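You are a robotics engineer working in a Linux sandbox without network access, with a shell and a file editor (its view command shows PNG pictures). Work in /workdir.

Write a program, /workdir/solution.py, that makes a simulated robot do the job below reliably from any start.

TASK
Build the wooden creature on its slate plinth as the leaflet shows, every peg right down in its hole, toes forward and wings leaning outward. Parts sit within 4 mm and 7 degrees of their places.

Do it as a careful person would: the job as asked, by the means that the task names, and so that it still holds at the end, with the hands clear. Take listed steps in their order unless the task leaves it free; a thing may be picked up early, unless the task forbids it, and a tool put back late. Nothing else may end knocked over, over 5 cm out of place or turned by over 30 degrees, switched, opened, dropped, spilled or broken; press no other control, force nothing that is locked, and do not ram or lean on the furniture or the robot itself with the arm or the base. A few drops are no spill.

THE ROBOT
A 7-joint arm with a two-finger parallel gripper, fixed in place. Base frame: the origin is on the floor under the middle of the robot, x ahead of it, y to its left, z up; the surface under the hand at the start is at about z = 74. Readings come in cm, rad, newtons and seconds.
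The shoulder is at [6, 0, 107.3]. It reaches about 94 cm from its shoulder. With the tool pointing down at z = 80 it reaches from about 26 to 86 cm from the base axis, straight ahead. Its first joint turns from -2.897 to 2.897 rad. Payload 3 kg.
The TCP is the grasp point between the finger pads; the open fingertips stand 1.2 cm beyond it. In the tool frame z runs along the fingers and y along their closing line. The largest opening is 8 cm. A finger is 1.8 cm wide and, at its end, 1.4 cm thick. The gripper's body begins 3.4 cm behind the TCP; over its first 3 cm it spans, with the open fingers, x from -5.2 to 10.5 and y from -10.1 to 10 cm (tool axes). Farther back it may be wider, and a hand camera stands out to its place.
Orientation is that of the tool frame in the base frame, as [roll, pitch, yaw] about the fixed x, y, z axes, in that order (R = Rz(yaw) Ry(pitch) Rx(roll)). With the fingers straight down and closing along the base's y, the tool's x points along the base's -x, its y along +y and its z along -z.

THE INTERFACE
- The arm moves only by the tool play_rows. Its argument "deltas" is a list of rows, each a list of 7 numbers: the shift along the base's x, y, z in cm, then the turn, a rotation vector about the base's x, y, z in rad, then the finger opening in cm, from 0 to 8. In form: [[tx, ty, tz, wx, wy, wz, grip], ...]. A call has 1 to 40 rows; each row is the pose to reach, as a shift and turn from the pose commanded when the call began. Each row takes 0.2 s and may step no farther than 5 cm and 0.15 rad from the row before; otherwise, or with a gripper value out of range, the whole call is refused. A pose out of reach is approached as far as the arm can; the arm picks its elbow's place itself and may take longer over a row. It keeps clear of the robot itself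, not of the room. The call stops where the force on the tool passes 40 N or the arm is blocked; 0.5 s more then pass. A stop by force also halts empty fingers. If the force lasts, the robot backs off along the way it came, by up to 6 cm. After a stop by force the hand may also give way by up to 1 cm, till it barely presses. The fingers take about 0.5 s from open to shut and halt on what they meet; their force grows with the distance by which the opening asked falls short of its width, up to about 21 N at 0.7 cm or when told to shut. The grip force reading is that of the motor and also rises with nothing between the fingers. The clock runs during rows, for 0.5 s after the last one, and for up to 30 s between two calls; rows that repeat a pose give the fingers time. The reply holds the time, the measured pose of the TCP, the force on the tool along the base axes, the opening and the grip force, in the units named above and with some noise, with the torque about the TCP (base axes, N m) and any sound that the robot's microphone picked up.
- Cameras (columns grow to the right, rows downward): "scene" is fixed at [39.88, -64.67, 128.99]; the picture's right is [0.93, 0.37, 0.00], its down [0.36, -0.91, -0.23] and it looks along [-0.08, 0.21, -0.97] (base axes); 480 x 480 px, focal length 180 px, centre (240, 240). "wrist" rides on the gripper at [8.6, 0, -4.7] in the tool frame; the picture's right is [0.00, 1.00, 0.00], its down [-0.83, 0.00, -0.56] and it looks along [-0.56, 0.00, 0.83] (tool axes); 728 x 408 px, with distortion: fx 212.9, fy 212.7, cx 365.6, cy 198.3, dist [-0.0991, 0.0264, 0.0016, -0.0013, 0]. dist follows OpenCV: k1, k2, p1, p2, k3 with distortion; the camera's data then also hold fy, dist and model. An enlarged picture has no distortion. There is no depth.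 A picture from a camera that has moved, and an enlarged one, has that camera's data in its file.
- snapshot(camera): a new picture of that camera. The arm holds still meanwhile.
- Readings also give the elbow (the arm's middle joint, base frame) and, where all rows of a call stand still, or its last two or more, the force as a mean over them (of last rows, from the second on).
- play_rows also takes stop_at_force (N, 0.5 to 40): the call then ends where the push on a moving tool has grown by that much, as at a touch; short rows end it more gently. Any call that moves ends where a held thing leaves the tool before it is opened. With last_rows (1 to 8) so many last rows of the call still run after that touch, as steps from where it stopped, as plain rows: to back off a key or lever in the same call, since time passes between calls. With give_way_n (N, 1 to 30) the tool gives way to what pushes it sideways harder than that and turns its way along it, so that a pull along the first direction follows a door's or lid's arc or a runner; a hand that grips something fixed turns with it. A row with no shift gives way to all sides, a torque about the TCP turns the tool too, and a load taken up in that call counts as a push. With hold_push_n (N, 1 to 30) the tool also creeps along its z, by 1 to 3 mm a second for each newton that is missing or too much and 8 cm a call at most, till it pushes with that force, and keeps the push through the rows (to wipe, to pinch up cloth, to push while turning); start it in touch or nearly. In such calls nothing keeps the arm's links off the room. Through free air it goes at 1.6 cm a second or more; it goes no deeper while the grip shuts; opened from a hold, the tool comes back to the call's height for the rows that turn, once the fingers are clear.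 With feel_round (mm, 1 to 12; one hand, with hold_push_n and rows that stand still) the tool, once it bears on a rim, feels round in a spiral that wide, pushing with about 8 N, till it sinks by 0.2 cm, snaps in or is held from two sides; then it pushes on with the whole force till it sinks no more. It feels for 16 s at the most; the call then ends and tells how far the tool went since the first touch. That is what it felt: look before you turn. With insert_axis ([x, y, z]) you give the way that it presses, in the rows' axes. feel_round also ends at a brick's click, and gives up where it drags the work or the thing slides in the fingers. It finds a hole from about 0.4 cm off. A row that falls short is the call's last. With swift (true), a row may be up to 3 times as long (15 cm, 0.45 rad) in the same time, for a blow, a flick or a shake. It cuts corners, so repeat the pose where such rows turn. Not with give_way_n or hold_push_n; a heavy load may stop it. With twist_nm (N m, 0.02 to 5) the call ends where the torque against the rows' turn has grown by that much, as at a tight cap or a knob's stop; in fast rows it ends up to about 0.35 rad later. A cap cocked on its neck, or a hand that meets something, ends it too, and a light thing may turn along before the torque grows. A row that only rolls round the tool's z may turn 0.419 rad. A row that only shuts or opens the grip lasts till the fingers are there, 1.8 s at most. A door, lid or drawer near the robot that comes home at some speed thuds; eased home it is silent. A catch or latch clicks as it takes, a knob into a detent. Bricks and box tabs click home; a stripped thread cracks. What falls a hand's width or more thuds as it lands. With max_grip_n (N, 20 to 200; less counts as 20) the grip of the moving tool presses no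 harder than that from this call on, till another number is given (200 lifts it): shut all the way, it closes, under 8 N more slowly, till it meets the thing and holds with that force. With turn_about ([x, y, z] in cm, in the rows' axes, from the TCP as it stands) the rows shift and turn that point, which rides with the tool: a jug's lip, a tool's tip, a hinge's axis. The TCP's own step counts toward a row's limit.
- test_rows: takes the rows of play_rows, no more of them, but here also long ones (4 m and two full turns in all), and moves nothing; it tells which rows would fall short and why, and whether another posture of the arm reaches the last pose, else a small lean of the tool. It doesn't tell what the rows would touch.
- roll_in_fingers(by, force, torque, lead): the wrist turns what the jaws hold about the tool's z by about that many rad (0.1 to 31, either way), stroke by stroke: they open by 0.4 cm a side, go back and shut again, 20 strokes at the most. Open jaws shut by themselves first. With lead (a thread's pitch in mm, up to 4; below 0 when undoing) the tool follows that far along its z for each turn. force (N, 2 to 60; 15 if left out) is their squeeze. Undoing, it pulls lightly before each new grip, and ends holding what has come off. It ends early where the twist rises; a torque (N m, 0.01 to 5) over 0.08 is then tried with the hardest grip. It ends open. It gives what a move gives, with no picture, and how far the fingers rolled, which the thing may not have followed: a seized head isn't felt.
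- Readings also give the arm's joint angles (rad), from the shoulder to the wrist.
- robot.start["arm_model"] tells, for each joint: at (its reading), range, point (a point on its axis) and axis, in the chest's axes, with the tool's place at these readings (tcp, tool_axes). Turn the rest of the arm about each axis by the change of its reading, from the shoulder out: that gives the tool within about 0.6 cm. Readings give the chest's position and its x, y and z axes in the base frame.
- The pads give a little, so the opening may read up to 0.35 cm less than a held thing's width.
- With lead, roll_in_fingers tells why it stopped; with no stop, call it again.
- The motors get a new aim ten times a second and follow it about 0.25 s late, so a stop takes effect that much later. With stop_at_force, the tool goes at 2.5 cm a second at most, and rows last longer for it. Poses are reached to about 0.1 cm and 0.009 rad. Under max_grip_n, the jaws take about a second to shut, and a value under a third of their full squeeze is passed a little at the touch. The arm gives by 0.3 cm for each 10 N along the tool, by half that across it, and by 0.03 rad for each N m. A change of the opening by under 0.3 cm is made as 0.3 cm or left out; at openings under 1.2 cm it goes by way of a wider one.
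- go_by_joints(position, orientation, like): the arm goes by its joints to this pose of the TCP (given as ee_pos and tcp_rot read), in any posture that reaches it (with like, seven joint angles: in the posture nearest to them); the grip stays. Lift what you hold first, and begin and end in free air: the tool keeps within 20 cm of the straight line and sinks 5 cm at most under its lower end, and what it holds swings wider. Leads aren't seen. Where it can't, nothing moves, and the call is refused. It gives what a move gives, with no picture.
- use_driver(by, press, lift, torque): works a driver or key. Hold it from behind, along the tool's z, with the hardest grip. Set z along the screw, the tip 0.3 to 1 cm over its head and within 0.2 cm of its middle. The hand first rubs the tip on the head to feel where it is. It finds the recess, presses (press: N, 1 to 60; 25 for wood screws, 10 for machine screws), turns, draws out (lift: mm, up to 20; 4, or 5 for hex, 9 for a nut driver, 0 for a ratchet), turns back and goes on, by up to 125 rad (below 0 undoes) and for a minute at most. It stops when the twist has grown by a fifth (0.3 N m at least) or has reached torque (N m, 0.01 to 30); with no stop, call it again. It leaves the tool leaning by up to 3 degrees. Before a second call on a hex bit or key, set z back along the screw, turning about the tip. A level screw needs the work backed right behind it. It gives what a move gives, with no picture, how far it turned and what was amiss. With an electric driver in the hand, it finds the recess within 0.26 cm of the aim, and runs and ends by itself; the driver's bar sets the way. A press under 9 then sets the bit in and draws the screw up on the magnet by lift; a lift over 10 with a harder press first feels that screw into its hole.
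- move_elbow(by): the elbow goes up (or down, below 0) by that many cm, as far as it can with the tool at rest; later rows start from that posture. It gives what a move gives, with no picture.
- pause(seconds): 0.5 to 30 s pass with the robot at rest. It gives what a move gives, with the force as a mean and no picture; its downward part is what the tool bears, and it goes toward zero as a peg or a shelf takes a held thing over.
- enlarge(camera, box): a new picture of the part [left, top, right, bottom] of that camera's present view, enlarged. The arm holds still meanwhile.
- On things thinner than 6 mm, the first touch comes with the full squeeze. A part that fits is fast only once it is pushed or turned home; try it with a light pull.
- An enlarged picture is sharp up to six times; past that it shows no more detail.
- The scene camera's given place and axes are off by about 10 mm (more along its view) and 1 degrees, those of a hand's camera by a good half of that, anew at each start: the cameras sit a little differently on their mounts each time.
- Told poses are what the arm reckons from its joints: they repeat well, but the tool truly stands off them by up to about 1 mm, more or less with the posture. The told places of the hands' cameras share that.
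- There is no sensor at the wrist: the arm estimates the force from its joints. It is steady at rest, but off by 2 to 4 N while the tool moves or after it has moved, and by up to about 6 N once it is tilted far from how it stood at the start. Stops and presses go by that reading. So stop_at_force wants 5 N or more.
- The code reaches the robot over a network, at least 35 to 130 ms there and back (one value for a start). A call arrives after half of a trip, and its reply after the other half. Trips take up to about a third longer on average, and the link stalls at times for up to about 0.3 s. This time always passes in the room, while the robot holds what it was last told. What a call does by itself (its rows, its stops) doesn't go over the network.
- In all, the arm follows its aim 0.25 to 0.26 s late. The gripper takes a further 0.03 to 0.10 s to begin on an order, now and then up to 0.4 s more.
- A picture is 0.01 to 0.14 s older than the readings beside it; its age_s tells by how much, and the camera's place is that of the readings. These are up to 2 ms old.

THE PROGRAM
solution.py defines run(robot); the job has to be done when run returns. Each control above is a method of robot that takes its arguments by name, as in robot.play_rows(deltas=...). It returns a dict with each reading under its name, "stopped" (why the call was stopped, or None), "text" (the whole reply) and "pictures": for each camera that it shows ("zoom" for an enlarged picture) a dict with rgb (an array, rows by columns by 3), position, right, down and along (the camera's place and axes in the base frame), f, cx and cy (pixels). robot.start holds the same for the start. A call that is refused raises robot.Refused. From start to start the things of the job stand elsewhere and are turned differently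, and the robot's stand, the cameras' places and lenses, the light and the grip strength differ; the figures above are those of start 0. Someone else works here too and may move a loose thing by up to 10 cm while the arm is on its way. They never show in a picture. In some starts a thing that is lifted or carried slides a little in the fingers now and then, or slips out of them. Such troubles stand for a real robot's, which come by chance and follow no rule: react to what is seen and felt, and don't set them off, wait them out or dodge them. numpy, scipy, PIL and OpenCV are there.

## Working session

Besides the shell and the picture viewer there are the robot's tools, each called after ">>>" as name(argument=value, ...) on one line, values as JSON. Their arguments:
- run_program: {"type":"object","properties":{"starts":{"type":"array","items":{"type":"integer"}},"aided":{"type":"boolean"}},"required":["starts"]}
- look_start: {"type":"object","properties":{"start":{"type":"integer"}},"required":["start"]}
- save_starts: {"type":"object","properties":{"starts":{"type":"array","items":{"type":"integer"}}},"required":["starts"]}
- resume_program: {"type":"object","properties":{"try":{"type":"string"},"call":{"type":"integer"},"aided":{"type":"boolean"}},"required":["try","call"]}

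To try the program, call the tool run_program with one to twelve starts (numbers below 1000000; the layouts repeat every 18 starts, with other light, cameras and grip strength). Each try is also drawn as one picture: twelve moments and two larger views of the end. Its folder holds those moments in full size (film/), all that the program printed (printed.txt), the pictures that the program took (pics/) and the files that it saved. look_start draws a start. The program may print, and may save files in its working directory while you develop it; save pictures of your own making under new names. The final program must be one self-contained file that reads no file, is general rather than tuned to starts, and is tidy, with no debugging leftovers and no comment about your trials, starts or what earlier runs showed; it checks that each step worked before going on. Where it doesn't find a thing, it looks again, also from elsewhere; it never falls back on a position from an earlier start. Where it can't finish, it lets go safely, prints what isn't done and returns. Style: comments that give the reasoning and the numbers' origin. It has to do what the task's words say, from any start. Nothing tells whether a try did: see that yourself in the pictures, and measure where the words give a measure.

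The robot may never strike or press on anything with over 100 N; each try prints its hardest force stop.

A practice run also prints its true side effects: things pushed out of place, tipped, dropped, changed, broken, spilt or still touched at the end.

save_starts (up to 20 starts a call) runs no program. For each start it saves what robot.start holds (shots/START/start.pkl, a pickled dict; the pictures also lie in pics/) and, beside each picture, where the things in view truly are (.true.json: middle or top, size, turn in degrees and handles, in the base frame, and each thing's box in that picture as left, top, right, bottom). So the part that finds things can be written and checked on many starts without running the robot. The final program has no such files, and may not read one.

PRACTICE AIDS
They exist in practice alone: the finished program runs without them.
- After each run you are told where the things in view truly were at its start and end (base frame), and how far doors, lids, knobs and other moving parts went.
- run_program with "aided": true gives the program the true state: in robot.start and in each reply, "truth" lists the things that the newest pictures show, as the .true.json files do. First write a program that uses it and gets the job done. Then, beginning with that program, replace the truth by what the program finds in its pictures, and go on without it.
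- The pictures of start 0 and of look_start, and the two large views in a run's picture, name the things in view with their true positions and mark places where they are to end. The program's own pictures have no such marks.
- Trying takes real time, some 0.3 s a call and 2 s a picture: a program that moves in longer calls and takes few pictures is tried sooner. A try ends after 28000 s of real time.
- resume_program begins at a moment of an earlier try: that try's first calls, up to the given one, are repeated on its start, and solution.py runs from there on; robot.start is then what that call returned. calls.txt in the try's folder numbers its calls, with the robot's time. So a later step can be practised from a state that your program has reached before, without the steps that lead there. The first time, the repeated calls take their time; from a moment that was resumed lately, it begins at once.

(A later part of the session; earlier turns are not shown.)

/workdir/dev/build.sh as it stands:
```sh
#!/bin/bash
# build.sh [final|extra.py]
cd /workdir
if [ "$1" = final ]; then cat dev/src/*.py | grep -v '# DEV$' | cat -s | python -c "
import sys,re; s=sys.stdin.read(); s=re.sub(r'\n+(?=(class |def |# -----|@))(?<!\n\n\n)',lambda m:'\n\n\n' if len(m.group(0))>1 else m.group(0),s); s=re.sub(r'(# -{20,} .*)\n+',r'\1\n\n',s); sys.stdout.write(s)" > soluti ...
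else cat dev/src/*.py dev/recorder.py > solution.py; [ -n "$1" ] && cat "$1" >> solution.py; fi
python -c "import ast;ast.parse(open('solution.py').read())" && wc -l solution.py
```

```bash
cd /workdir/dev; cat src/70_routes.py src/80_handling.py
```

```text
# ---------------------------------------------------------------------------- how a part gets to its seat

class Router:
    """Plans the moves of parts for the workshop as it stands."""

    def __init__(self, shop):
        self.shop, self.kinematics = shop, shop.arm.kinematics
        self.failed = []        # shapes, and the grasps on them that have not worked

    def start(self, thing, heights, grasps=None):
        """The part where it is. A grasp costs more for each one like it that has failed."""
        here = Station(thing.shape, thing.T, heights, self.kinematics, grasps=grasps)
        for shape, on_part in self.failed:
            if shape is thing.shape:
                off = inverse(thing.T @ on_part) @ here.tools
                here.costs += 1.0 * ((np.linalg.norm(off[:, :3, 3], axis=1) < 1.2) & (np.abs(off[:, 1, 1]) > 0.96))
        return here

    def rough_start(self, thing, heights):
        grasps = rough_grasps(thing, heights)
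        return grasps and self.start(thing, heights, grasps)

    def ease(self, thing, heights):
        """The cost of the best grasp of any kind on a part where it is."""
        starts = filter(None, (self.start(thing, heights), self.rough_start(thing, heights)))
        return min((here.costs + here.grasps.costs).min() for here in starts)

    def holders(self, thing, heights):
        """The part in each free holder of its kind, either way round."""
        shape, taken = thing.shape, [other.into for other in self.shop.parts if other is not thing]
        turns = {HORN: 1, RUFF: 1, FRONT_LEG: 4}.get(shape, 2)
        others = Heights(self.shop.board, [other for other in self.shop.parts if other is not thing])
        places = [(holder, holder.T @ pose(R=turn(2 * np.pi * k / turns * EZ))) for holder in self.shop.holders
                  if shape in holder.takes and holder not in taken for k in range(turns)]
        return [Station(shape, T, heights, self.kinematics, holder) for holder, T in places
                if others.room([T], shape.skin(0.4))[0] >= 0.5]

    def free_spot(self, thing, heights):
        """A place on the bare table, in easy reach, with as much room around it as may be."""
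        x, y = np.meshgrid(np.arange(-36, 37.0, 2), np.arange(-18, 30.0, 2))
        spots = carry(self.shop.board, np.c_[x.ravel(), y.ravel(), 0 * x.ravel()])
        floor, room = self.shop.floor(spots), np.zeros(len(spots))
        for radius in np.arange(1, 15.0):
            rim = spots[:, None] + circle(radius, 0, n=24)
            rise = heights.top(rim, 3) - floor[:, None]
            # Under the part the top has to be level; farther out, things may be as high as the hand's underside.
            free = np.abs(rise) < 0.2 if radius < thing.shape.radius + 1.5 else rise < 0.35 * radius - 1
            room += free.all(1) & (room == radius - 1)
        away = np.abs(np.linalg.norm(spots[:, :2] - Kinematics.SHOULDER[:2], axis=1) - 50)
        best = np.argmax(room - 0.02 * away ** 2 - 0.02 * np.linalg.norm(spots - thing.middle, axis=1)
                         - 99 * ((room < thing.shape.radius + 1) | (floor > MAT)))
        return np.r_[spots[best, :2], floor[best]]

    def laid(self, shape, down, spot, height, heights):
        """The part with its centre of mass so high over a spot, turned each of the eight ways that there is room for."""
        turns = [turn((radial(spot) + yaw) * EZ) @ turn_onto(down, -EZ) for yaw in np.arange(8) * np.pi / 4]
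        poses = [pose(spot + height * EZ - R @ shape.centre_of_mass, R) for R in turns]
        room = heights.room([shifted(T, 0.45 * EZ) for T in poses], shape.skin(0.4))
        return [Station(shape, T, heights, self.kinematics) for T, kept in zip(poses, room) if kept >= 0.5]

    def table(self, thing, heights):
        """The part on a free spot in each of its steady poses, and a wing also on top of the empty holders.

        Up there the fingers get far enough down its thin edges to lean over, as they must to stand it up.
        """
        shape, spot, stations = thing.shape, self.free_spot(thing, heights), []
        downs = shape.rests[:shape.steady]
        if shape in WINGS:      # it can't be turned over
            downs = [min(downs, key=lambda down: thing.T[2, :3] @ down)]
            face = unit(EY - (LEAN if shape is LEFT_WING else -LEAN) * EZ) * np.sign(downs[0][1])
            for holder in self.shop.holders:
                if holder.takes[0] in (FRONT_LEG, HIND_LEG, NECK, TAIL):
                    stations += self.laid(shape, face, holder.T[:3, 3], 0.3, heights)
        for down in downs:
            stations += self.laid(shape, down, spot, ((shape.corners - shape.centre_of_mass) @ down).max(), heights)
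        return stations

    def plan(self, thing, goal, bearer, heights, now=None, holders=True):
        """The first move of the part's cheapest way to the goal.

        With now, the heights as they are, the part is taken early, to wait at a stop until things stand as in heights.
        """
        here, there = self.start(thing, now or heights), Station(thing.shape, goal, heights, self.kinematics, bearer)
        best, stops = Move(here, there, np.inf if now else 0), []
        # A move costs 3 at the very least, so stops are worth working out only if the way so far is dear.
        for worth_trying, more in ((6.5, self.holders), (9, self.table)):
            if best.cost <= worth_trying:
                return best
            stops += more(thing, heights)
            onward = costs_onward(stops, there)
            best = cheapest([best] + [Move(here, stop, onward[stop]) for stop in stops if holders or not stop.into])
        here = self.rough_start(thing, now or heights)
        if here:
            costs = here.costs + here.grasps.costs
            among = costs <= min(np.sort(costs)[:400][-1], best.cost - 5)
            best = cheapest([best] + [
                Move(here, Station(thing.shape, shifted(stop.T, SPARE * EZ), heights, self.kinematics, None, here.grasps, among),
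                     onward[stop]) for stop in stops if not stop.into and onward[stop] < best.cost - 3])
        return best

    def in_the_way_of(self, thing):
        """A loose part whose removal makes the part easier to take, or at least comes nearer to that."""
        shop = self.shop
        near = sorted((other for other in shop.parts if other is not thing and not other.seat
                       and np.linalg.norm(other.middle - thing.middle) < 20), key=lambda o: np.linalg.norm(o.middle - thing.middle))
        def without(some):
            return self.ease(thing, shop.furniture.plus([t for t in (shop.plinth, *shop.parts) if t not in (thing, *some)]))

        now, gone = without([]), near
        best = without(gone)
        if not best < now - 1:
            return None
        for other in near[::-1]:        # put back those that do no harm
            if without([t for t in gone if t is not other]) < min(best + 0.5, now - 1):
                gone = [t for t in gone if t is not other]
        return min(gone, key=lambda other: self.ease(other, shop.heights(without=other)), default=None)

    def gets_harder(self, thing, now, later):
        """Whether the part is going to lose a good share of its easy grasps."""
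        before, after = (np.exp(-Station(thing.shape, thing.T, heights, self.kinematics).costs).sum() for heights in (now, later))
        return after < 0.6 * before

    def first_of(self, seats, loose):
        """Of the open seats of a step, as (shape, goal, bearer), the number of the one to fill first, and its part."""
        parts = [thing for thing in loose if any(thing.shape is shape for shape, _, _ in seats)]
        if len(parts) == len(seats) == 1:
            return 0, parts[0]
        heights, starts = self.shop.heights(), {}
        for thing in parts:
            around = self.shop.heights(without=thing)
            stops = self.holders(thing, around) if abs(thing.T[2, 2]) < 0.9 and thing.shape is not HORN else []
            starts[thing] = self.start(thing, around), stops, min(self.ease(thing, around), 10)

        def costs(seat, before):
            shape, goal, bearer = seat
            there = Station(shape, goal, heights.plus([Thing(*other[:2]) for other in before]), self.kinematics, bearer)
            by_table = 10 + 3 * min(there.costs.min(), 20)      # a rough guess, to tell the seats apart
            return {thing: min([Move(here, there).cost, by_table + ease]
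                               + [Move(here, stop, rest).cost for stop, rest in costs_onward(stops, there).items()])
                    for thing, (here, stops, ease) in starts.items() if thing.shape is shape}

        options = []
        for k, seat in enumerate(seats):
            second = costs(seats[1 - k], [seat]) if len(seats) == 2 else {}
            options += [(cost + min([c for other, c in second.items() if other is not thing], default=0), k, thing)
                        for thing, cost in costs(seat, []).items()]
        return min(options, key=lambda option: option[0])[1:]


# ---------------------------------------------------------------------------- taking and setting parts

def offset(T, goal):
    """How far a pose is from a goal, in the goal's axes: shift and turn."""
    D = inverse(goal) @ T
    return D[:3, 3], turn_vector(D[:3, :3])


def show(T, goal): return np.round(offset(T, goal)[0], 2).tolist(), np.round(offset(T, goal)[1], 3).tolist()  # DEV


class Hand:
    """One move of a part: taking it, measuring how it lies in the fingers, and setting it in or down."""

    def __init__(self, shop, thing, move):
        self.shop, self.arm, self.camera, self.thing, self.move = shop, shop.arm, shop.camera, thing, move
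        self.shape, self.heights = thing.shape, shop.heights(without=thing)
        self.width, self.touched = move.width, False

    def holds(self):
        return self.arm.load and self.arm.opening > max(self.width - 0.5, self.width / 2)

    def widest(self, tool, width):
        """The widest useful opening for which there is room beside the part."""
        way = [tool @ pose((0, 0, -back)) for back in (0, 1, 2, 4)]
        narrowest = width + 2 * GAP
        room = min(self.heights.gripper_room(way, narrowest).min(), 0.25)
        return next((opening for opening in np.minimum(width + np.array([1.6, 1.2, 0.9]), 8)
                     if self.heights.gripper_room(way, opening + 0.2).min() >= max(room, 0.05)), narrowest)

    def backed_off(self, tool, opening):
        """The pose along the fingers from which the hand is free to go straight up."""
        way = [tool @ pose((0, 0, -back)) for back in np.arange(1, 12.0)]
        clear = np.cumprod(self.heights.gripper_room(way, opening) > 0) > 0
        room = np.minimum(self.shop.heights().gripper_room(way, opening), 0.5) * clear
        return way[2 + room[2:].argmax()]

    def take(self, views):
        thing, arm, on_part = self.thing, self.arm, self.move.on_part
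        tool = thing.T @ on_part
        opening = self.widest(tool, self.width)
        arm.set_grip(opening)
        arm.travel(self.backed_off(tool, opening), self.shop.heights(), [tool])
        view, others = self.camera.shoot(thing.middle, self.shape.radius + 1), self.shop.things(without=thing)
        # Someone may have moved the part while the arm was on its way.
        seen, agree = fit(self.shape, thing.T, [view], others, (0.2, 0.1), (0.1, 0.1, 0.05, 0.02, 0.02, 0.03))
        log("  before grasp", round(agree, 2), show(seen, thing.T))  # DEV
        if in_sight(view, self.shape, thing.T, others) and (agree < 0.4 or apart(seen, thing.T)[0] > 0.4):
            raise Trouble(f"the {self.shape.name} is no longer where it was")
        thing.T = self.shop.refit(thing, [*views, view], others, (0.1,))[1].T
        tool, self.touched = thing.T @ on_part, True
        if not (arm.move(tool @ pose((0, 0, -2)), 0.5, stop_at_force=7) and arm.move(tool, 0.3, stop_at_force=7)):
            # The fingertips may touch the table a little early.
            if apart(arm.T, tool)[0] > 0.2:
                raise Trouble(f"the fingers met something on their way to the {self.shape.name}")
        else:
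            arm.settle(tool)
        log("  at grasp", show(arm.T, tool), arm.force)  # DEV
        held = inverse(arm.T) @ thing.T
        arm.set_grip(0)
        log("  shut", arm.opening, round(self.width, 2), arm.force)  # DEV
        if not (-0.45 if self.move.firm else -0.3 * self.width) < arm.opening - self.width < 0.3:
            raise Trouble(f"the fingers did not close on the {self.shape.name} as they should")
        # The pads centre the part and square it up; along them it stays where it was.
        squared = inverse(on_part)
        squared[[0, 2], 3] += (held @ on_part)[[0, 2], 3]
        arm.load, self.width = Thing(self.shape, squared), arm.opening
        up, rise = (thing.T[:3, 2], self.shape.peg_length + 0.8) if thing.into else (EZ, 1.5)
        thing.into = None
        if not arm.move(shifted(arm.T, rise * up), 0.3, stop_at_force=20):
            raise Trouble(f"the {self.shape.name} did not come up freely")
        self.look()

    def look(self, centre=None, field=0.0):
        """Finds how the part lies in the fingers, and gives the picture.

        In a firm grasp it can only shift along the pads and turn about the closing line.
        """
        arm, prior = self.arm, self.arm.T @ self.arm.load.T
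        if not self.holds():
            raise Trouble(f"the {self.shape.name} slipped out of the fingers")
        view = self.camera.shoot(carry(prior, self.shape.middle) if centre is None else centre, max(self.shape.radius + 1, field))
        others, self.thing.T = self.shop.things(without=self.thing), prior
        if not in_sight(view, self.shape, prior, others):
            log("  in hand: hidden")  # DEV
            return view
        askew = np.array([0, 1, 0, 1, 0, 1]) * (not self.move.firm)
        T, agree = fit(self.shape, prior, [view], others, (0.25, 0.15, 0.1),
                       (0.1, 0.04, 0.1, 0.015, 0.025, 0.015) + 0.06 * askew, frame=arm.T)
        log("  in hand", round(agree, 2), show(T @ inverse(prior) @ arm.T, arm.T), arm.opening)  # DEV
        if agree < 0.65:
            starts = [pose()] + [pose(sign * shift, turn(sign * angle)) for sign in (1, -1) for shift, angle in (
                (0.6 * EX, 0 * EY), (0.6 * EZ, 0 * EY), (0 * EX, 0.2 * EY), (0 * EX, 0.2 * EZ * askew[5]))]
            slid = [fit(self.shape, arm.T @ start @ arm.load.T, [view], others, (0.6, 0.3, 0.15, 0.1),
                        (0.4, 0.06, 0.4, 0.03, 0.2, 0.03) + 0.15 * askew, prior, arm.T) for start in starts]
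            best = max(slid, key=lambda s: s[1])
            log("  slid?", round(best[1], 2), show(best[0] @ inverse(prior) @ arm.T, arm.T))  # DEV
            if best[1] > agree + 0.1:
                T, agree = best
        if agree < 0.3:
            raise Trouble(f"the {self.shape.name} is not in the fingers as it should be")
        arm.load.T, self.thing.T = inverse(arm.T) @ T, T
        return view

    def tool_for(self, T):
        return T @ inverse(self.arm.load.T)

    def aim(self, goal, bearer):
        """Sees the part and the hole in one picture, so that the camera's errors fall out; gives the goal anew."""
        view = self.look(carry(goal, (0, 0, 2)), 5)
        others = self.shop.things(without=bearer)
        if not in_sight(view, bearer.shape, bearer.T, others):
            log("  bearer: hidden")  # DEV
            return goal
        T, agree = fit(bearer.shape, bearer.T, [view], others, (0.25, 0.15, 0.1), (0.1, 0.1, 0.07, 0.005, 0.005, 0.01), frame=self.move.goal)
        log("  bearer", round(agree, 2), show(T @ inverse(bearer.T) @ self.move.goal, self.move.goal))  # DEV
        if agree < 0.3:
            raise Trouble(f"the {bearer.shape.name} is not where it was")
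        return T @ inverse(bearer.T) @ self.move.goal

    def set_in(self):
        arm, depth, goal = self.arm, self.shape.peg_length, self.move.goal
        up = goal[:3, 2]
        arm.travel(self.tool_for(shifted(goal, (depth + 0.8) * up)), self.heights, [self.tool_for(goal)])
        for spiral in (3, 5, 9):
            goal = self.aim(goal, self.move.into)
            tip = carry(arm.load.T, (0, 0, -depth))
            arm.move(self.tool_for(shifted(goal, (depth + 0.3) * up)), 0.3, stop_at_force=10)
            arm.settle(self.tool_for(shifted(goal, (depth + 0.3) * up)), tip)
            log("  over hole", show(arm.T @ arm.load.T, goal), arm.force)  # DEV
            # It takes some 6 N for a peg's chamfer to lead the arm aside.
            arm.move(shifted(arm.T, -(offset(arm.T @ arm.load.T, goal)[0][2] + 0.05) * up), 0.1, stop_at_force=10)
            log("  down", show(arm.T @ arm.load.T, goal), arm.force, (arm.stopped or "")[:30])  # DEV
            if offset(arm.T @ arm.load.T, goal)[0][2] > 0.15:
                arm.play([arm.T] * 2, hold_push_n=8, feel_round=spiral, insert_axis=(-up).tolist())
                log("  felt", show(arm.T @ arm.load.T, goal), arm.force, (arm.stopped or "")[:300])  # DEV
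            self.look()
            log("  seen", show(self.thing.T, goal))  # DEV
            if offset(self.thing.T, goal)[0][2] < 0.4 * depth:
                self.thing.into = self.move.into
                return self.let_go()
            arm.move(shifted(arm.T, 0.6 * up), 0.3)
            arm.move(self.tool_for(shifted(goal, (depth + 0.8) * up)), 0.3)
        raise Trouble(f"the {self.shape.name} does not go into its hole")

    def set_down(self):
        arm, goal = self.arm, self.move.goal
        arm.travel(self.tool_for(shifted(goal, 1.5 * EZ)), self.heights, [self.tool_for(goal)])
        self.look()
        goal = goal if self.move.firm else shifted(goal, -SPARE * EZ)
        arm.move(self.tool_for(shifted(goal, 0.03 * EZ)), 0.15, stop_at_force=5)
        log("  laid", show(arm.T @ arm.load.T, goal), arm.force, (arm.stopped or "")[:30])  # DEV
        self.thing.T = goal
        self.let_go()

    def put_away(self, spot):
        """Lowers the part onto a free spot just as it is held."""
        arm = self.arm
        R = turn((radial(spot) - radial(arm.T[:3, 3])) * EZ) @ turn_onto(arm.T[:3, 2], -EZ) @ arm.T[:3, :3]
        drop = max(1.4, -carry(pose(R=R) @ arm.load.T, self.shape.corners)[:, 2].min())
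        arm.travel(pose(spot + (drop + 3) * EZ, R), self.heights)
        arm.move(pose(spot + drop * EZ, R), 0.2, stop_at_force=5)
        self.thing.T = arm.T @ arm.load.T
        self.let_go()

    def let_go(self):
        arm = self.arm
        opening = self.widest(arm.T, arm.opening + 0.15)
        arm.load = None
        arm.set_grip(opening)
        log("  opened", arm.opening, arm.force)  # DEV
        arm.move(self.backed_off(arm.T, opening), 0.4, stop_at_force=10)
```

```bash
cd /workdir/dev; cat src/90_run.py recorder.py lib.py
```

```text
# ---------------------------------------------------------------------------- the job

def log(*a): print(f"[{len(REC.log) if 'REC' in globals() else 0}]", *a, file=LOG, flush=True)  # DEV
LOG = open("log.txt", "w") if "OFFLINE" not in globals() else sys.stdout  # DEV


class Builder:
    def __init__(self, shop):
        self.shop, self.arm, self.router = shop, shop.arm, Router(shop)
        self.hand, self.checked = None, set()

    def open_seats(self):
        """What is left to do, step by step."""
        filled = [thing.seat for thing in self.shop.parts]
        return [left for left in ([seat for seat in step if seat not in filled] for step in STEPS) if left]

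    def goal(self, seat):
        """The seat's part, its pose there, and what bears it."""
        shape, bearer, place = seat
        bearer = next(thing for thing in self.shop.things() if thing.shape is bearer and (thing.seat or bearer is PLINTH))
        return shape, bearer.T @ pose(place), bearer

    def inspect(self, thing):
        """Looks at a loose part closely; gives the views."""
        shop = self.shop
        views, others = shop.close_views(thing.middle, thing.shape.radius + 1.5), shop.things(without=thing)
        shapes = [shape for shape in WINGS if shape in shop.lacking([t for t in shop.parts if t.seat])] if thing.shape in WINGS else [thing.shape]
        fits = shop.recognise(shapes, thing.middle, views, others, [thing])
        log("inspect", thing.shape.name, len(views), [(t.shape.name, round(float(s), 2)) for s, t in fits])  # DEV
        if not fits or fits[0][0] < 0.5:
            shop.parts.remove(thing)
            raise Trouble(f"the {thing.shape.name} is not where it was")
        seen = shop.refit(fits[0][1], views, others, (0.15, 0.1))[1]
        log("  moved by", show(seen.T, thing.T), seen.middle.round(2))  # DEV
        if seen.shape is not thing.shape:       # from afar the wings may be taken for one another
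            shop.parts = [other for other in shop.parts if other.shape is not seen.shape]
        thing.shape, thing.T, thing.into = seen.shape, seen.T, seen.into
        return views

    def check_seat(self, thing, seat):
        """Measures how a part sits, with the hand away; it counts as built in if it is right down."""
        shop, goal = self.shop, self.goal(seat)[1]
        if thing.shape is HORN:
            goal = pose(goal[:3, 3], turn_onto(thing.T[:3, 2], goal[:3, 2]) @ thing.T[:3, :3])
        views = shop.close_views(carry(goal, thing.shape.middle), max(thing.shape.radius + 1, 4))
        thing.T, agree = max((fit(thing.shape, start, views, shop.things(without=thing), (0.4, 0.25, 0.15, 0.1),
                                  (0.3, 0.3, 0.6, 0.1, 0.1, 0.1), frame=start) for start in (goal, thing.T)), key=lambda f: f[1])
        log("SEAT", thing.shape.name, len(views), round(agree, 2), show(thing.T, goal))  # DEV
        shift, lean = offset(thing.T, goal)
        thing.seat = seat if agree > 0.4 and shift[2] < 0.2 and np.linalg.norm(lean[:2]) < 0.1 else None

    def move(self, thing, views, move):
        log("MOVE", thing.shape.name, move.dev)  # DEV
        if not np.isfinite(move.cost):
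            raise Trouble(f"there is no way to take the {thing.shape.name} to its seat")
        self.hand = Hand(self.shop, thing, move)
        self.hand.take(views)
        self.hand.set_in() if move.into else self.hand.set_down()
        self.hand = None

    def install(self, thing, seat):
        """Takes the part to its seat, in as many moves as it needs."""
        for _ in range(8):
            views = self.inspect(thing)
            shape, goal, bearer = self.goal(seat)
            if thing.shape is not shape:
                return
            move = self.router.plan(thing, goal, bearer, self.shop.heights(without=thing))
            other = self.router.in_the_way_of(thing) if move.risk > 4 else None
            if other:
                log("in the way of", shape.name, move.dev, "is", other.shape.name)  # DEV
                self.set_aside(other, holders=False)
                continue
            self.move(thing, views, move)
            if thing.into is bearer:
                return self.check_seat(thing, seat)

    def foresee(self, thing):
        """A loose part's goal, what is to bear it, and the heights as they will be by its turn."""
        creature, standing = {PLINTH: self.shop.plinth}, []
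        for step in STEPS:
            for shape, bearer, place in step:
                if shape is thing.shape:
                    earlier = [built for built, its_step in standing if its_step is not step]
                    return creature[bearer].T @ pose(place), creature[bearer], self.shop.heights(without=thing).plus(earlier)
                creature[shape] = Thing(shape, creature[bearer].T @ pose(place))
                standing.append((creature[shape], step))

    def set_aside(self, thing, holders=True):
        """Moves a part to a holder or a free spot from which it can be taken when its turn comes."""
        views = self.inspect(thing)
        self.move(thing, views, self.router.plan(thing, *self.foresee(thing), self.shop.heights(without=thing), holders))

    def make_way(self, thing):
        """Sets a part aside now if the creature would later keep the arm from it."""
        (goal, bearer, later), now = self.foresee(thing), self.shop.heights(without=thing)
        if self.router.gets_harder(thing, now, later):
            waiting, early = (self.router.plan(thing, goal, bearer, later, heights).cost for heights in (None, now))
            log("make way?", thing.shape.name, round(waiting, 1), round(early, 1))  # DEV
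            if early < waiting - 0.5:
                self.set_aside(thing)

    def free_hand(self):
        """Puts down what the fingers still hold and withdraws them."""
        arm, hand, self.hand = self.arm, self.hand, None
        if hand is None:
            return
        if hand.touched:
            self.router.failed.append((hand.shape, hand.move.on_part))
        if hand.holds():
            arm.move(shifted(arm.T, 2.6 * EZ), 0.3, stop_at_force=20)
            hand.put_away(self.router.free_spot(hand.thing, hand.heights))
            return
        if arm.load:
            hand.thing.T, arm.load = shifted(pose(arm.T[:3, 3]), (MAT - arm.T[2, 3]) * EZ), None
        if arm.grip == 0:
            arm.set_grip(arm.opening + 1)
        arm.move(arm.T @ pose((0, 0, -3)), 0.4, stop_at_force=15)

    def next_job(self):
        """The next part to handle and its seat; no seat if it is only to be checked for lying in the way."""
        shop, seats = self.shop, self.open_seats()[0]
        if any(shape in shop.lacking(shop.parts) for shape, _, _ in seats):
            shop.search()
        loose = [thing for thing in shop.parts if not thing.seat]
        for thing in loose:
            if thing not in self.checked and all(thing.shape is not seat[0] for seat in seats):
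                return thing, None
        due = [thing for thing in loose if any(thing.shape is seat[0] for seat in seats)]
        if not due:
            raise Trouble(f"the {seats[0][0].name} is not to be found")
        k, thing = self.router.first_of([self.goal(seat) for seat in seats], due)
        return thing, seats[k]

    def build(self):
        setbacks = 0
        while self.open_seats() and setbacks < 20:
            thing = None
            snapshot(self)  # DEV
            try:
                thing, seat = self.next_job()
                if seat:
                    self.install(thing, seat)
                    setbacks += not thing.seat
                else:
                    self.checked.add(thing)
                    self.make_way(thing)
            except Trouble as trouble:
                log("TROUBLE", trouble)  # DEV
                TROUBLES.append(str(trouble))  # DEV
                if len(TROUBLES) > 5: return  # DEV
                setbacks += 1
                self.free_hand()
                self.shop.search(thing.middle if thing else None)


def snapshot(b): "REC" in globals() and REC.snapshot(b)  # DEV
TROUBLES = []  # DEV
def run(robot):
    builder = Builder(Workshop(robot))
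    builder.build()
    print("left", [seat[0].name for step in builder.open_seats() for seat in step], TROUBLES)  # DEV


# DEV ONLY
import pickle, time, traceback, base64, zlib
_run = run
STATE = None
_SEATS = [s for st in STEPS for s in st]
def dump_state(b):
    w = b.shop; T = w.things()
    return dict(board=w.board, plinth=w.plinth.T, mount=w.camera.mount, grey=w.camera.grey, told=w.camera.told, grip=float(w.arm.grip),
                parts=[(p.shape.name, p.T, T.index(p.into) if p.into in T else None, _SEATS.index(p.seat) if p.seat else None, p in b.checked) for p in w.parts])
def load_state(robot, d):
    w = Workshop.__new__(Workshop); w.arm = Arm(robot); w.camera = Camera(w.arm); w.set_board(d['board']); w.plinth.T = d['plinth']
    w.camera.mount, w.camera.grey, w.camera.told, w.arm.grip = d['mount'], d['grey'], d['told'], d['grip']; S = {s.name: s for s in KIT}
    w.parts = [Thing(S[p[0]], p[1]) for p in d['parts']]; T = w.things(); b = Builder(w)
    for t, p in zip(w.parts, d['parts']):
        t.into, t.seat = None if p[2] is None else T[p[2]], None if p[3] is None else _SEATS[p[3]]
        if p[4]: b.checked.add(t)
    return b
class _Rec:
    def __init__(s, r):
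        s._r, s.start, s.Refused, s.states = r, r.start, r.Refused, {}
        if STATE:
            s.start = dict(STATE['start'], **STATE['last']); s.start['pictures'] = {k: dict(p, rgb=np.zeros((408, 728, 3), 'u1')) for k, p in STATE['start']['pictures'].items()}
        s.log = [('start', {}, _Rec.pack(s.start))] + [('skip', {}, '')] * (STATE['call'] if STATE else 0)
    def snapshot(s, b): s.states[len(s.log) - 1] = dump_state(b)
    @staticmethod
    def pack(rep):
        rep = dict(rep); rep['pictures'] = {k: dict(p, rgb=cv2.imencode('.png', p['rgb'], [16, 1])[1]) for k, p in (rep.get('pictures') or {}).items()}; return rep
    def __getattr__(s, n):
        def f(**kw):
            try: rep = getattr(s._r, n)(**kw)
            except s.Refused as e: s.log.append((n, kw, str(e))); log('    REFUSED', n, str(e)[:150]); raise
            s.log.append((n, kw, s.pack(rep)))
            for line in rep['text'].split('\n'):
                if 'leant' in line or 'sound' in line or 'heard' in line: log('    !!', line[:150])
            return rep
        return f
def run(robot):
    r = _Rec(robot); globals()['REC'] = r; t0 = time.time(); c0 = time.process_time()
    try:
        if STATE:
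            b = load_state(r, STATE['state']); globals().get('resumed', Builder.build)(b); print('left', [s[0].name for st in b.open_seats() for s in st], TROUBLES)
        else: _run(r)
    except Exception: traceback.print_exc(file=sys.stdout, limit=-4); traceback.print_exc(file=LOG)
    finally:
        pickle.dump(r.log, open('rec.pkl', 'wb')); pickle.dump(r.states, open('states.pkl', 'wb')); print('wall', round(time.time() - t0), 'cpu', round(time.process_time() - c0))
import sys,glob,pickle
sys.path.insert(0,'/workdir/dev')
def src(*pre):
    g={"OFFLINE":1}
    for f in sorted(glob.glob('/workdir/dev/src/*.py')):
        if not pre or f.split('/')[-1][:2] in pre: exec(compile(open(f).read(),f,'exec'),g)
    return {k:v for k,v in g.items() if not k.startswith('__')}
import numpy as np, cv2
np.set_printoptions(suppress=True,linewidth=200,precision=3)
from rect import tile
def pics(run):
    L=pickle.load(open(f'/workdir/runs/{run}/log.pkl','rb')); P=[]
    for r in L:
        p=list(r['pictures'].values())[0]; p['tag']=r.get('tag'); p['q']=r.get('q'); P.append(p)
    return P
def overlay(G,view,items,reach=.1,sc=1.5,crop=True,pad=25):
    im=np.clip(cv2.resize(view.rgb,None,fx=sc,fy=sc)*1.3,0,255).astype('u1')[...,::-1].copy(); U=[]
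    for shape,T in items:
        k,at,found,n,w=G['match_edges'](view,shape,T,reach); u=view.project(G['carry'](T,at))[0]; U.append(u)
        for a,b,ww in zip(u,found,w):
            ok=ww>.3 and np.linalg.norm(a-b)*view.project(T[:3,3])[1]/view.f<.06
            cv2.circle(im,tuple(((a+.5)*sc*16-8).astype(int)),20,(0,255,0) if ok else (0,0,255),-1,cv2.LINE_AA,4)
    U=np.vstack(U)
    if crop and len(U):
        a=np.maximum((U.min(0)*sc-pad).astype(int),0); b=(U.max(0)*sc+pad).astype(int); im=im[a[1]:b[1],a[0]:b[0]]
    return im
def sheet(ims,h=300,W=1700,out='/workdir/dev/t.png'):
    rows=[[]];w=0
    for i in ims:
        s=min(h/i.shape[0],2*h/i.shape[1]); i=cv2.resize(i,None,fx=s,fy=s,interpolation=cv2.INTER_AREA); c=np.zeros((h+1,i.shape[1]+2,3),'u1'); c[:i.shape[0],:i.shape[1]]=i[:h+1]
        if w+c.shape[1]>W: rows.append([]); w=0
        rows[-1].append(c); w+=c.shape[1]
    cv2.imwrite(out,tile([np.hstack(r) for r in rows],1))
class Refused(Exception): pass
class Done(BaseException): pass
def unpack(rep):
    rep=dict(rep); rep['pictures']={k:dict(p,rgb=cv2.imdecode(p['rgb'],1)) for k,p in rep['pictures'].items()}; return rep
def rundir(n): a,b=str(n).split(':'); return glob.glob(f'/workdir/runs/{int(a):03d}_start{b}')[0]
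class Replay:
    Refused=Refused
    def __init__(s,n,stop=None):
        s.log=pickle.load(open(rundir(n)+'/rec.pkl','rb')); s.start=unpack(s.log[0][2]); s.k=0; s.stop=stop
    def __getattr__(s,n):
        def f(**kw):
            s.k+=1
            if s.k>=len(s.log) or (s.stop and s.k>s.stop): raise Done()
            m,kw0,rep=s.log[s.k]
            if m!=n: print('DIVERGED at',s.k,n,m); raise Done()
            if isinstance(rep,str): raise Refused(rep)
            return unpack(rep)
        return f
class Mock:
    """perfect kinematics, pictures are the start's"""
    Refused=Refused
    def __init__(s,n,G):
        s.start=pickle.load(open(f'/workdir/shots/{n}/start.pkl','rb')); s.G=G; s.k=G['Kinematics'](s.start); s.r=dict(s.start); s.calls=0
        s.T=G['pose'](s.r['ee_pos'],G['Rotation'].from_euler('xyz',s.r['tcp_rot']).as_matrix()); s.q=np.array([s.r['joint angles']])
    def rep(s):
        s.calls+=1; return dict(s.r,ee_pos=s.T[:3,3].tolist(),tcp_rot=s.G['Rotation'].from_matrix(s.T[:3,:3]).as_euler('xyz').tolist(),**{'joint angles':s.q[0].tolist()})
    def go(s,deltas):
        G=s.G; q=s.q; ok=True
        for d in deltas:
            T=G['pose'](s.T[:3,3]+d[:3],G['turn'](d[3:6])@s.T[:3,:3]); q,st=s.k.solve(T[None],q,10); ok&=bool(st[0])
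        return T,q,ok
    def play_rows(s,deltas,**kw):
        assert 0<len(deltas)<=40
        P=[np.eye(4)]+[s.G['pose'](d[:3],s.G['turn'](d[3:6])) for d in deltas]
        for a,b in zip(P,P[1:]): d,w=s.G['apart'](a,b); assert d<=5 and w<=.15,(d,w)
        s.T,s.q,ok=s.go(deltas); s.r['opening']=deltas[-1][6]; return s.rep()
    def test_rows(s,deltas): s.calls+=1; return dict(text='ok' if s.go(deltas)[2] else 'would fall short')
    def go_by_joints(s,position,orientation,like):
        G=s.G; s.T=G['pose'](position,G['Rotation'].from_euler('xyz',orientation).as_matrix()); s.q=np.array([like]); print('by joints'); return s.rep()
    def move_elbow(s,by): s.q=s.k.solve(s.T[None],s.q,20,True)[0]; return s.rep()
    def enlarge(s,camera,box): s.calls+=1; return dict(pictures=dict(zoom=s.start['pictures']['wrist']))

def truth(n):
    L=pickle.load(open('/workdir/dev/layouts.pkl','rb'))[int(str(n).split(':')[-1])%18]; return list(L.values())
def draw(G,view,things,sc=1,col=(255,255,255),im=None):
    if im is None: im=np.clip(cv2.resize(view.rgb,None,fx=sc,fy=sc)*1.3,0,255).astype('u1')[...,::-1].copy()
    for t in things:
        k,at,_=G['visible_edges'](view,t.shape,t.T); u=view.project(G['carry'](t.T,at))[0]
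        for a in u: cv2.circle(im,tuple(((a+.5)*sc*16-8).astype(int)),9,col,-1,cv2.LINE_AA,4)
    return im
def report(G,shop,n):
    T=truth(n)
    for p in shop.parts:
        d,t=min(((np.linalg.norm(p.middle-t['centre']),t) for t in T),key=lambda x:x[0]); tilt=np.degrees(np.arccos(p.T[2,2]))
        bad=d>.35 or p.shape.name not in t['name'] or abs(tilt-t['tilt'])>5
        if bad or getattr(p,'score',1)<.6: print('  ',p.shape.name,p.middle.round(1),'score',round(getattr(p,'score',0),2),'|',t['name'],round(d,2),'tilt',round(tilt),t['tilt'],'BAD' if bad else '')
    print(n,'lacking',[s.name for s in shop.lacking(shop.parts)])
def mockshop(G,k):
    d=pickle.load(open(f'/workdir/dev/lay_{k}.pkl','rb')); W=G['Workshop']; w=W.__new__(W); w.arm=G['Arm'](Mock(k,G)); w.camera=G['Camera'](w.arm); w.set_board(d['board'])
    S={s.name:s for s in G['KIT']}; w.parts=[G['Thing'](S[n],T,None if h is None else w.holders[h]) for n,T,h in d['parts']]; return w
```

```bash
cd /workdir/dev; ./build.sh; cat /tmp/rt_a.txt /tmp/rt_b.txt; cat lg.sh resume.py
```

```text
2133 solution.py
#!/bin/bash
# short log of a run: lg.sh RUN [START]
for d in /workdir/runs/$(printf %03d $1)_start${2:-*}; do echo "== $d"; python - $d/log.txt <<'P'
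import sys,re,ast
seat=[]
for l in open(sys.argv[1]):
    l=l.rstrip(); m=re.search(r'SEAT (.*?) (\d) ([\d.]+) (\(.*\))',l)
    if m:
        s,w=ast.literal_eval(m[4])
        if float(m[3])<.65 or max(map(abs,s))>.15 or max(map(abs,w[:2]))>.05 or m[2]!='3': print(l[:140])
        else: seat.append(m[1])
    elif re.search(r'TROUBLE|slid\?|felt|!!|REFUSED|forgets|Error|File|lacking \[.+\]',l): print(l[:170])
    elif re.search(r'inspect .* \d \[',l):
        v=[float(x) for x in re.findall(r', ([\d.]+)\)',l)]
        if not v or v[0]<.65 or len(v)>1 and v[0]-v[1]<.1 or ' 3 [' not in l: print(l[:140])
    elif re.search(r'(before grasp|bearer|in hand) 0\.[0-5]',l): print(l[:140])
print('ok:',len(seat),'moves',sum('MOVE' in l for l in open(sys.argv[1])),'joints',sum('by joints' in l for l in open(sys.argv[1])))
P
done
# resume.py RUN:START CALL [extra.py]: builds a solution.py that goes on from the last snapshot at or before CALL
from lib import *
import base64,zlib,os
d=rundir(sys.argv[1]); L=pickle.load(open(d+'/rec.pkl','rb')); S=pickle.load(open(d+'/states.pkl','rb')); call=max(k for k in S if k<=int(sys.argv[2]))
last=next(r for n,kw,r in L[call::-1] if not isinstance(r,str) and r.get('ee_pos') is not None and n!='test_rows')
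start=dict(L[0][2]); start['pictures']={k:dict(p,rgb=None) for k,p in start['pictures'].items()}
st=dict(call=call,state=S[call],start=start,last={k:last[k] for k in ('ee_pos','tcp_rot','joint angles','wrist_force','opening','stopped')})
open('/tmp/extra.py','w').write(f"\nSTATE = pickle.loads(zlib.decompress(base64.b64decode({base64.b64encode(zlib.compress(pickle.dumps(st)))!r})))\n"+(open(sys.argv[3]).read() if len(sys.argv)>3 else ''))
os.system('/workdir/dev/build.sh /tmp/extra.py'); print('resume at call',call,'of',d)
```

>>> run_program(starts=[3,4,0])

```text
start 3: the program ran to its end; ended at 633 s after 511 calls; force stops 0; side effects: none; picture: runs/017_start3/film.png
truly, at the start (base frame, cm): slim front leg middle [67.7, -4.1, 75.3], turned 49.0 degrees; slim front leg middle [70.9, 30.9, 75.3], turned 29.0 degrees; big hind leg middle [74.8, 9.9, 78.0], turned -25.0 degrees; big hind leg middle [80.1, -15.8, 78.0], turned -43.0 degrees; creature body middle [56.0, -13.6, 77.1], turned -90.0 degrees; creature neck middle [70.7, 23.5, 75.8], turned -2.0 degrees; plumed tail middle [75.0, -8.8, 79.7], turned -90.0 degrees; red crest middle [65.0, -25.1, 77.1], turned -90.0 degrees; orange crest middle [56.0, -25.6, 76.6], turned -90.0 degrees; left wing middle [76.0, -2.6, 74.9], turned -138.0 degrees; right wing middle [64.1, 34.8, 75.7], turned 0.0 degrees; yellow ruff middle [56.0, 32.5, 75.9], turned -90.0 degrees; creature head middle [44.1, 33.5, 75.7], turned -77.0 degrees; cream horn middle [60.8, 27.7, 75.3], turned -61.0 degrees; cream horn middle [74.0, 47.3, 74.7], turned -58.0 degrees; slate plinth middle [58.5, 7.0, 75.9], turned -90.0 degrees
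truly, at the end (base frame, cm): slim front leg middle [57.0, 11.1, 79.4], turned -90.0 degrees; big hind leg middle [57.0, 3.6, 79.4], turned -90.0 degrees; creature body middle [58.5, 7.0, 84.3], turned -90.0 degrees; creature neck middle [58.5, 12.0, 88.5], turned -89.0 degrees; plumed tail middle [58.5, -0.7, 90.0], turned -90.0 degrees; red crest middle [58.5, 6.3, 87.5], turned -90.0 degrees; orange crest middle [58.5, 4.2, 87.0], turned -90.0 degrees; left wing middle [76.0, -2.6, 74.9], turned -138.0 degrees; right wing middle [64.1, 34.8, 75.7], turned 0.0 degrees; yellow ruff middle [56.0, 32.5, 75.9], turned -90.0 degrees; creature head middle [44.1, 33.5, 75.7], turned -77.0 degrees; cream horn middle [60.8, 27.7, 75.3], turned -61.0 degrees; slate plinth middle [58.5, 7.0, 75.9], turned -90.0 degrees; model parts board middle [66.0, 7.0, 75.2], turned -90.0 degrees; creature leaflet middle [93.5, 12.0, 87.3], turned -90.0 degrees
left ['neck', 'left wing', 'right wing', 'ruff', 'head', 'horn', 'horn'] ['the neck is not where it was', 'the neck is not to be found', 'the neck is not to be found', 'the neck is not to be found', 'the neck is not to be found', 'the neck is not to be found']
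wall 954 cpu 212

start 4: the program ran to its end; ended at 1168 s after 736 calls; force stops 0; side effects: none; picture: runs/017_start4/film.png
truly, at the start (base frame, cm): slim front leg middle [70.9, -1.2, 75.3], turned -178.0 degrees; slim front leg middle [76.7, 10.9, 75.3], turned 24.0 degrees; big hind leg middle [80.7, -22.6, 78.0], turned 83.0 degrees; big hind leg middle [78.1, -0.8, 78.0], turned 79.0 degrees; creature body middle [56.0, -28.5, 77.1], turned -90.0 degrees; creature neck middle [67.4, 26.4, 75.8], turned 68.0 degrees; plumed tail middle [75.0, -23.8, 79.7], turned -90.0 degrees; red crest middle [65.0, -40.1, 77.1], turned -90.0 degrees; orange crest middle [56.0, -40.6, 76.6], turned -90.0 degrees; left wing middle [82.4, -31.6, 74.7], turned 179.0 degrees; right wing middle [80.6, 21.9, 75.1], turned -4.0 degrees; yellow ruff middle [56.0, 17.5, 75.9], turned -90.0 degrees; creature head middle [55.0, 9.5, 76.3], turned -169.0 degrees; cream horn middle [51.7, 24.8, 75.3], turned -55.0 degrees; cream horn middle [71.6, 15.9, 75.3], turned -176.0 degrees; slate plinth middle [58.5, -8.0, 75.9], turned -90.0 degrees
truly, at the end (base frame, cm): slim front leg middle [57.0, -3.9, 79.4], turned -90.0 degrees; big hind leg middle [57.0, -11.5, 79.4], turned -90.0 degrees; creature body middle [58.5, -8.1, 84.3], turned -90.0 degrees; creature neck middle [58.5, -3.1, 88.5], turned -89.0 degrees; plumed tail middle [58.5, -15.8, 90.0], turned -90.0 degrees; red crest middle [58.5, -8.8, 87.5], turned -90.0 degrees; orange crest middle [58.5, -10.9, 87.0], turned -90.0 degrees; left wing middle [82.4, -31.6, 74.7], turned 179.0 degrees; right wing middle [80.6, 21.8, 75.1], turned -4.0 degrees; yellow ruff middle [56.0, 17.5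, 75.9], turned -90.0 degrees; creature head middle [55.0, 9.5, 76.3], turned -169.0 degrees; cream horn middle [51.7, 24.8, 75.3], turned -55.0 degrees; cream horn middle [71.6, 15.9, 75.3], turned -176.0 degrees; slate plinth middle [58.5, -8.0, 75.9], turned -90.0 degrees; model parts board middle [66.0, -8.0, 75.2], turned -90.0 degrees; creature leaflet middle [93.5, -3.0, 87.3], turned -90.0 degrees
left ['left wing', 'right wing', 'ruff', 'head', 'horn', 'horn'] ['the fingers did not close on the left wing as they should', 'the arm finds no way there', 'the arm finds no way there', 'the arm finds no way there', 'the arm finds no way there', 'the arm finds no way there']
wall 1317 cpu 267

start 0: the program ran to its end; ended at 1655 s after 1359 calls; force stops 0; side effects: none; picture: runs/017_start0/film.png
truly, at the start (base frame, cm): slim front leg middle [61.7, -46.9, 75.3], turned 62.0 degrees; slim front leg middle [72.5, -28.6, 75.3], turned -36.0 degrees; big hind leg middle [44.8, -51.7, 78.0], turned -11.0 degrees; big hind leg middle [53.5, -51.5, 78.0], turned -81.0 degrees; creature body middle [26.5, -52.7, 77.1], turned -135.0 degrees; creature neck middle [73.5, -20.5, 75.8], turned 63.0 degrees; plumed tail middle [43.2, -62.8, 79.7], turned -135.0 degrees; red crest middle [24.7, -67.2, 77.1], turned -135.0 degrees; orange crest middle [18.0, -61.2, 76.6], turned -135.0 degrees; left wing middle [28.5, -69.9, 74.9], turned 63.0 degrees; right wing middle [82.0, -24.4, 75.1], turned 143.0 degrees; yellow ruff middle [59.0, -20.2, 75.9], turned -135.0 degrees; creature head middle [35.6, -12.4, 75.7], turned -110.0 degrees; cream horn middle [41.0, -25.5, 74.7], turned -20.0 degrees; cream horn middle [64.1, -33.2, 75.3],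 turned -168.0 degrees; slate plinth middle [42.8, -40.0, 75.9], turned -135.0 degrees
truly, at the end (base frame, cm): slim front leg middle [44.6, -36.0, 79.4], turned -135.0 degrees; big hind leg middle [41.4, -43.5, 79.4], turned -135.0 degrees; big hind leg middle [39.3, -41.3, 79.4], turned -135.0 degrees; creature body middle [42.7, -40.0, 84.3], turned -135.0 degrees; creature neck middle [46.2, -36.5, 88.5], turned -135.0 degrees; plumed tail middle [37.4, -45.5, 90.0], turned -135.0 degrees; red crest middle [42.2, -40.6, 87.5], turned -135.0 degrees; orange crest middle [40.7, -42.1, 87.0], turned -135.0 degrees; left wing middle [40.2, -38.6, 89.8], turned -135.0 degrees; right wing middle [44.2, -42.5, 89.8], turned -135.0 degrees; yellow ruff middle [59.0, -20.2, 75.9], turned -135.0 degrees; creature head middle [35.6, -12.4, 75.7], turned -110.0 degrees; cream horn middle [41.0, -25.5, 74.7], turned -20.0 degrees; cream horn middle [64.1, -33.2, 75.3], turned -168.0 degrees; slate plinth middle [42.8, -40.0, 75.9], turned -135.0 degrees; model parts board middle [48.1, -45.3, 75.2], turned -135.0 degrees
left ['left wing', 'right wing', 'ruff', 'head', 'horn', 'horn'] ['the left wing is not where it was', 'the right wing is not where it was', 'the left wing is not to be found', 'the left wing is not to be found', 'the left wing is not to be found', 'the left wing is not to be found']
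wall 1743 cpu 272
```

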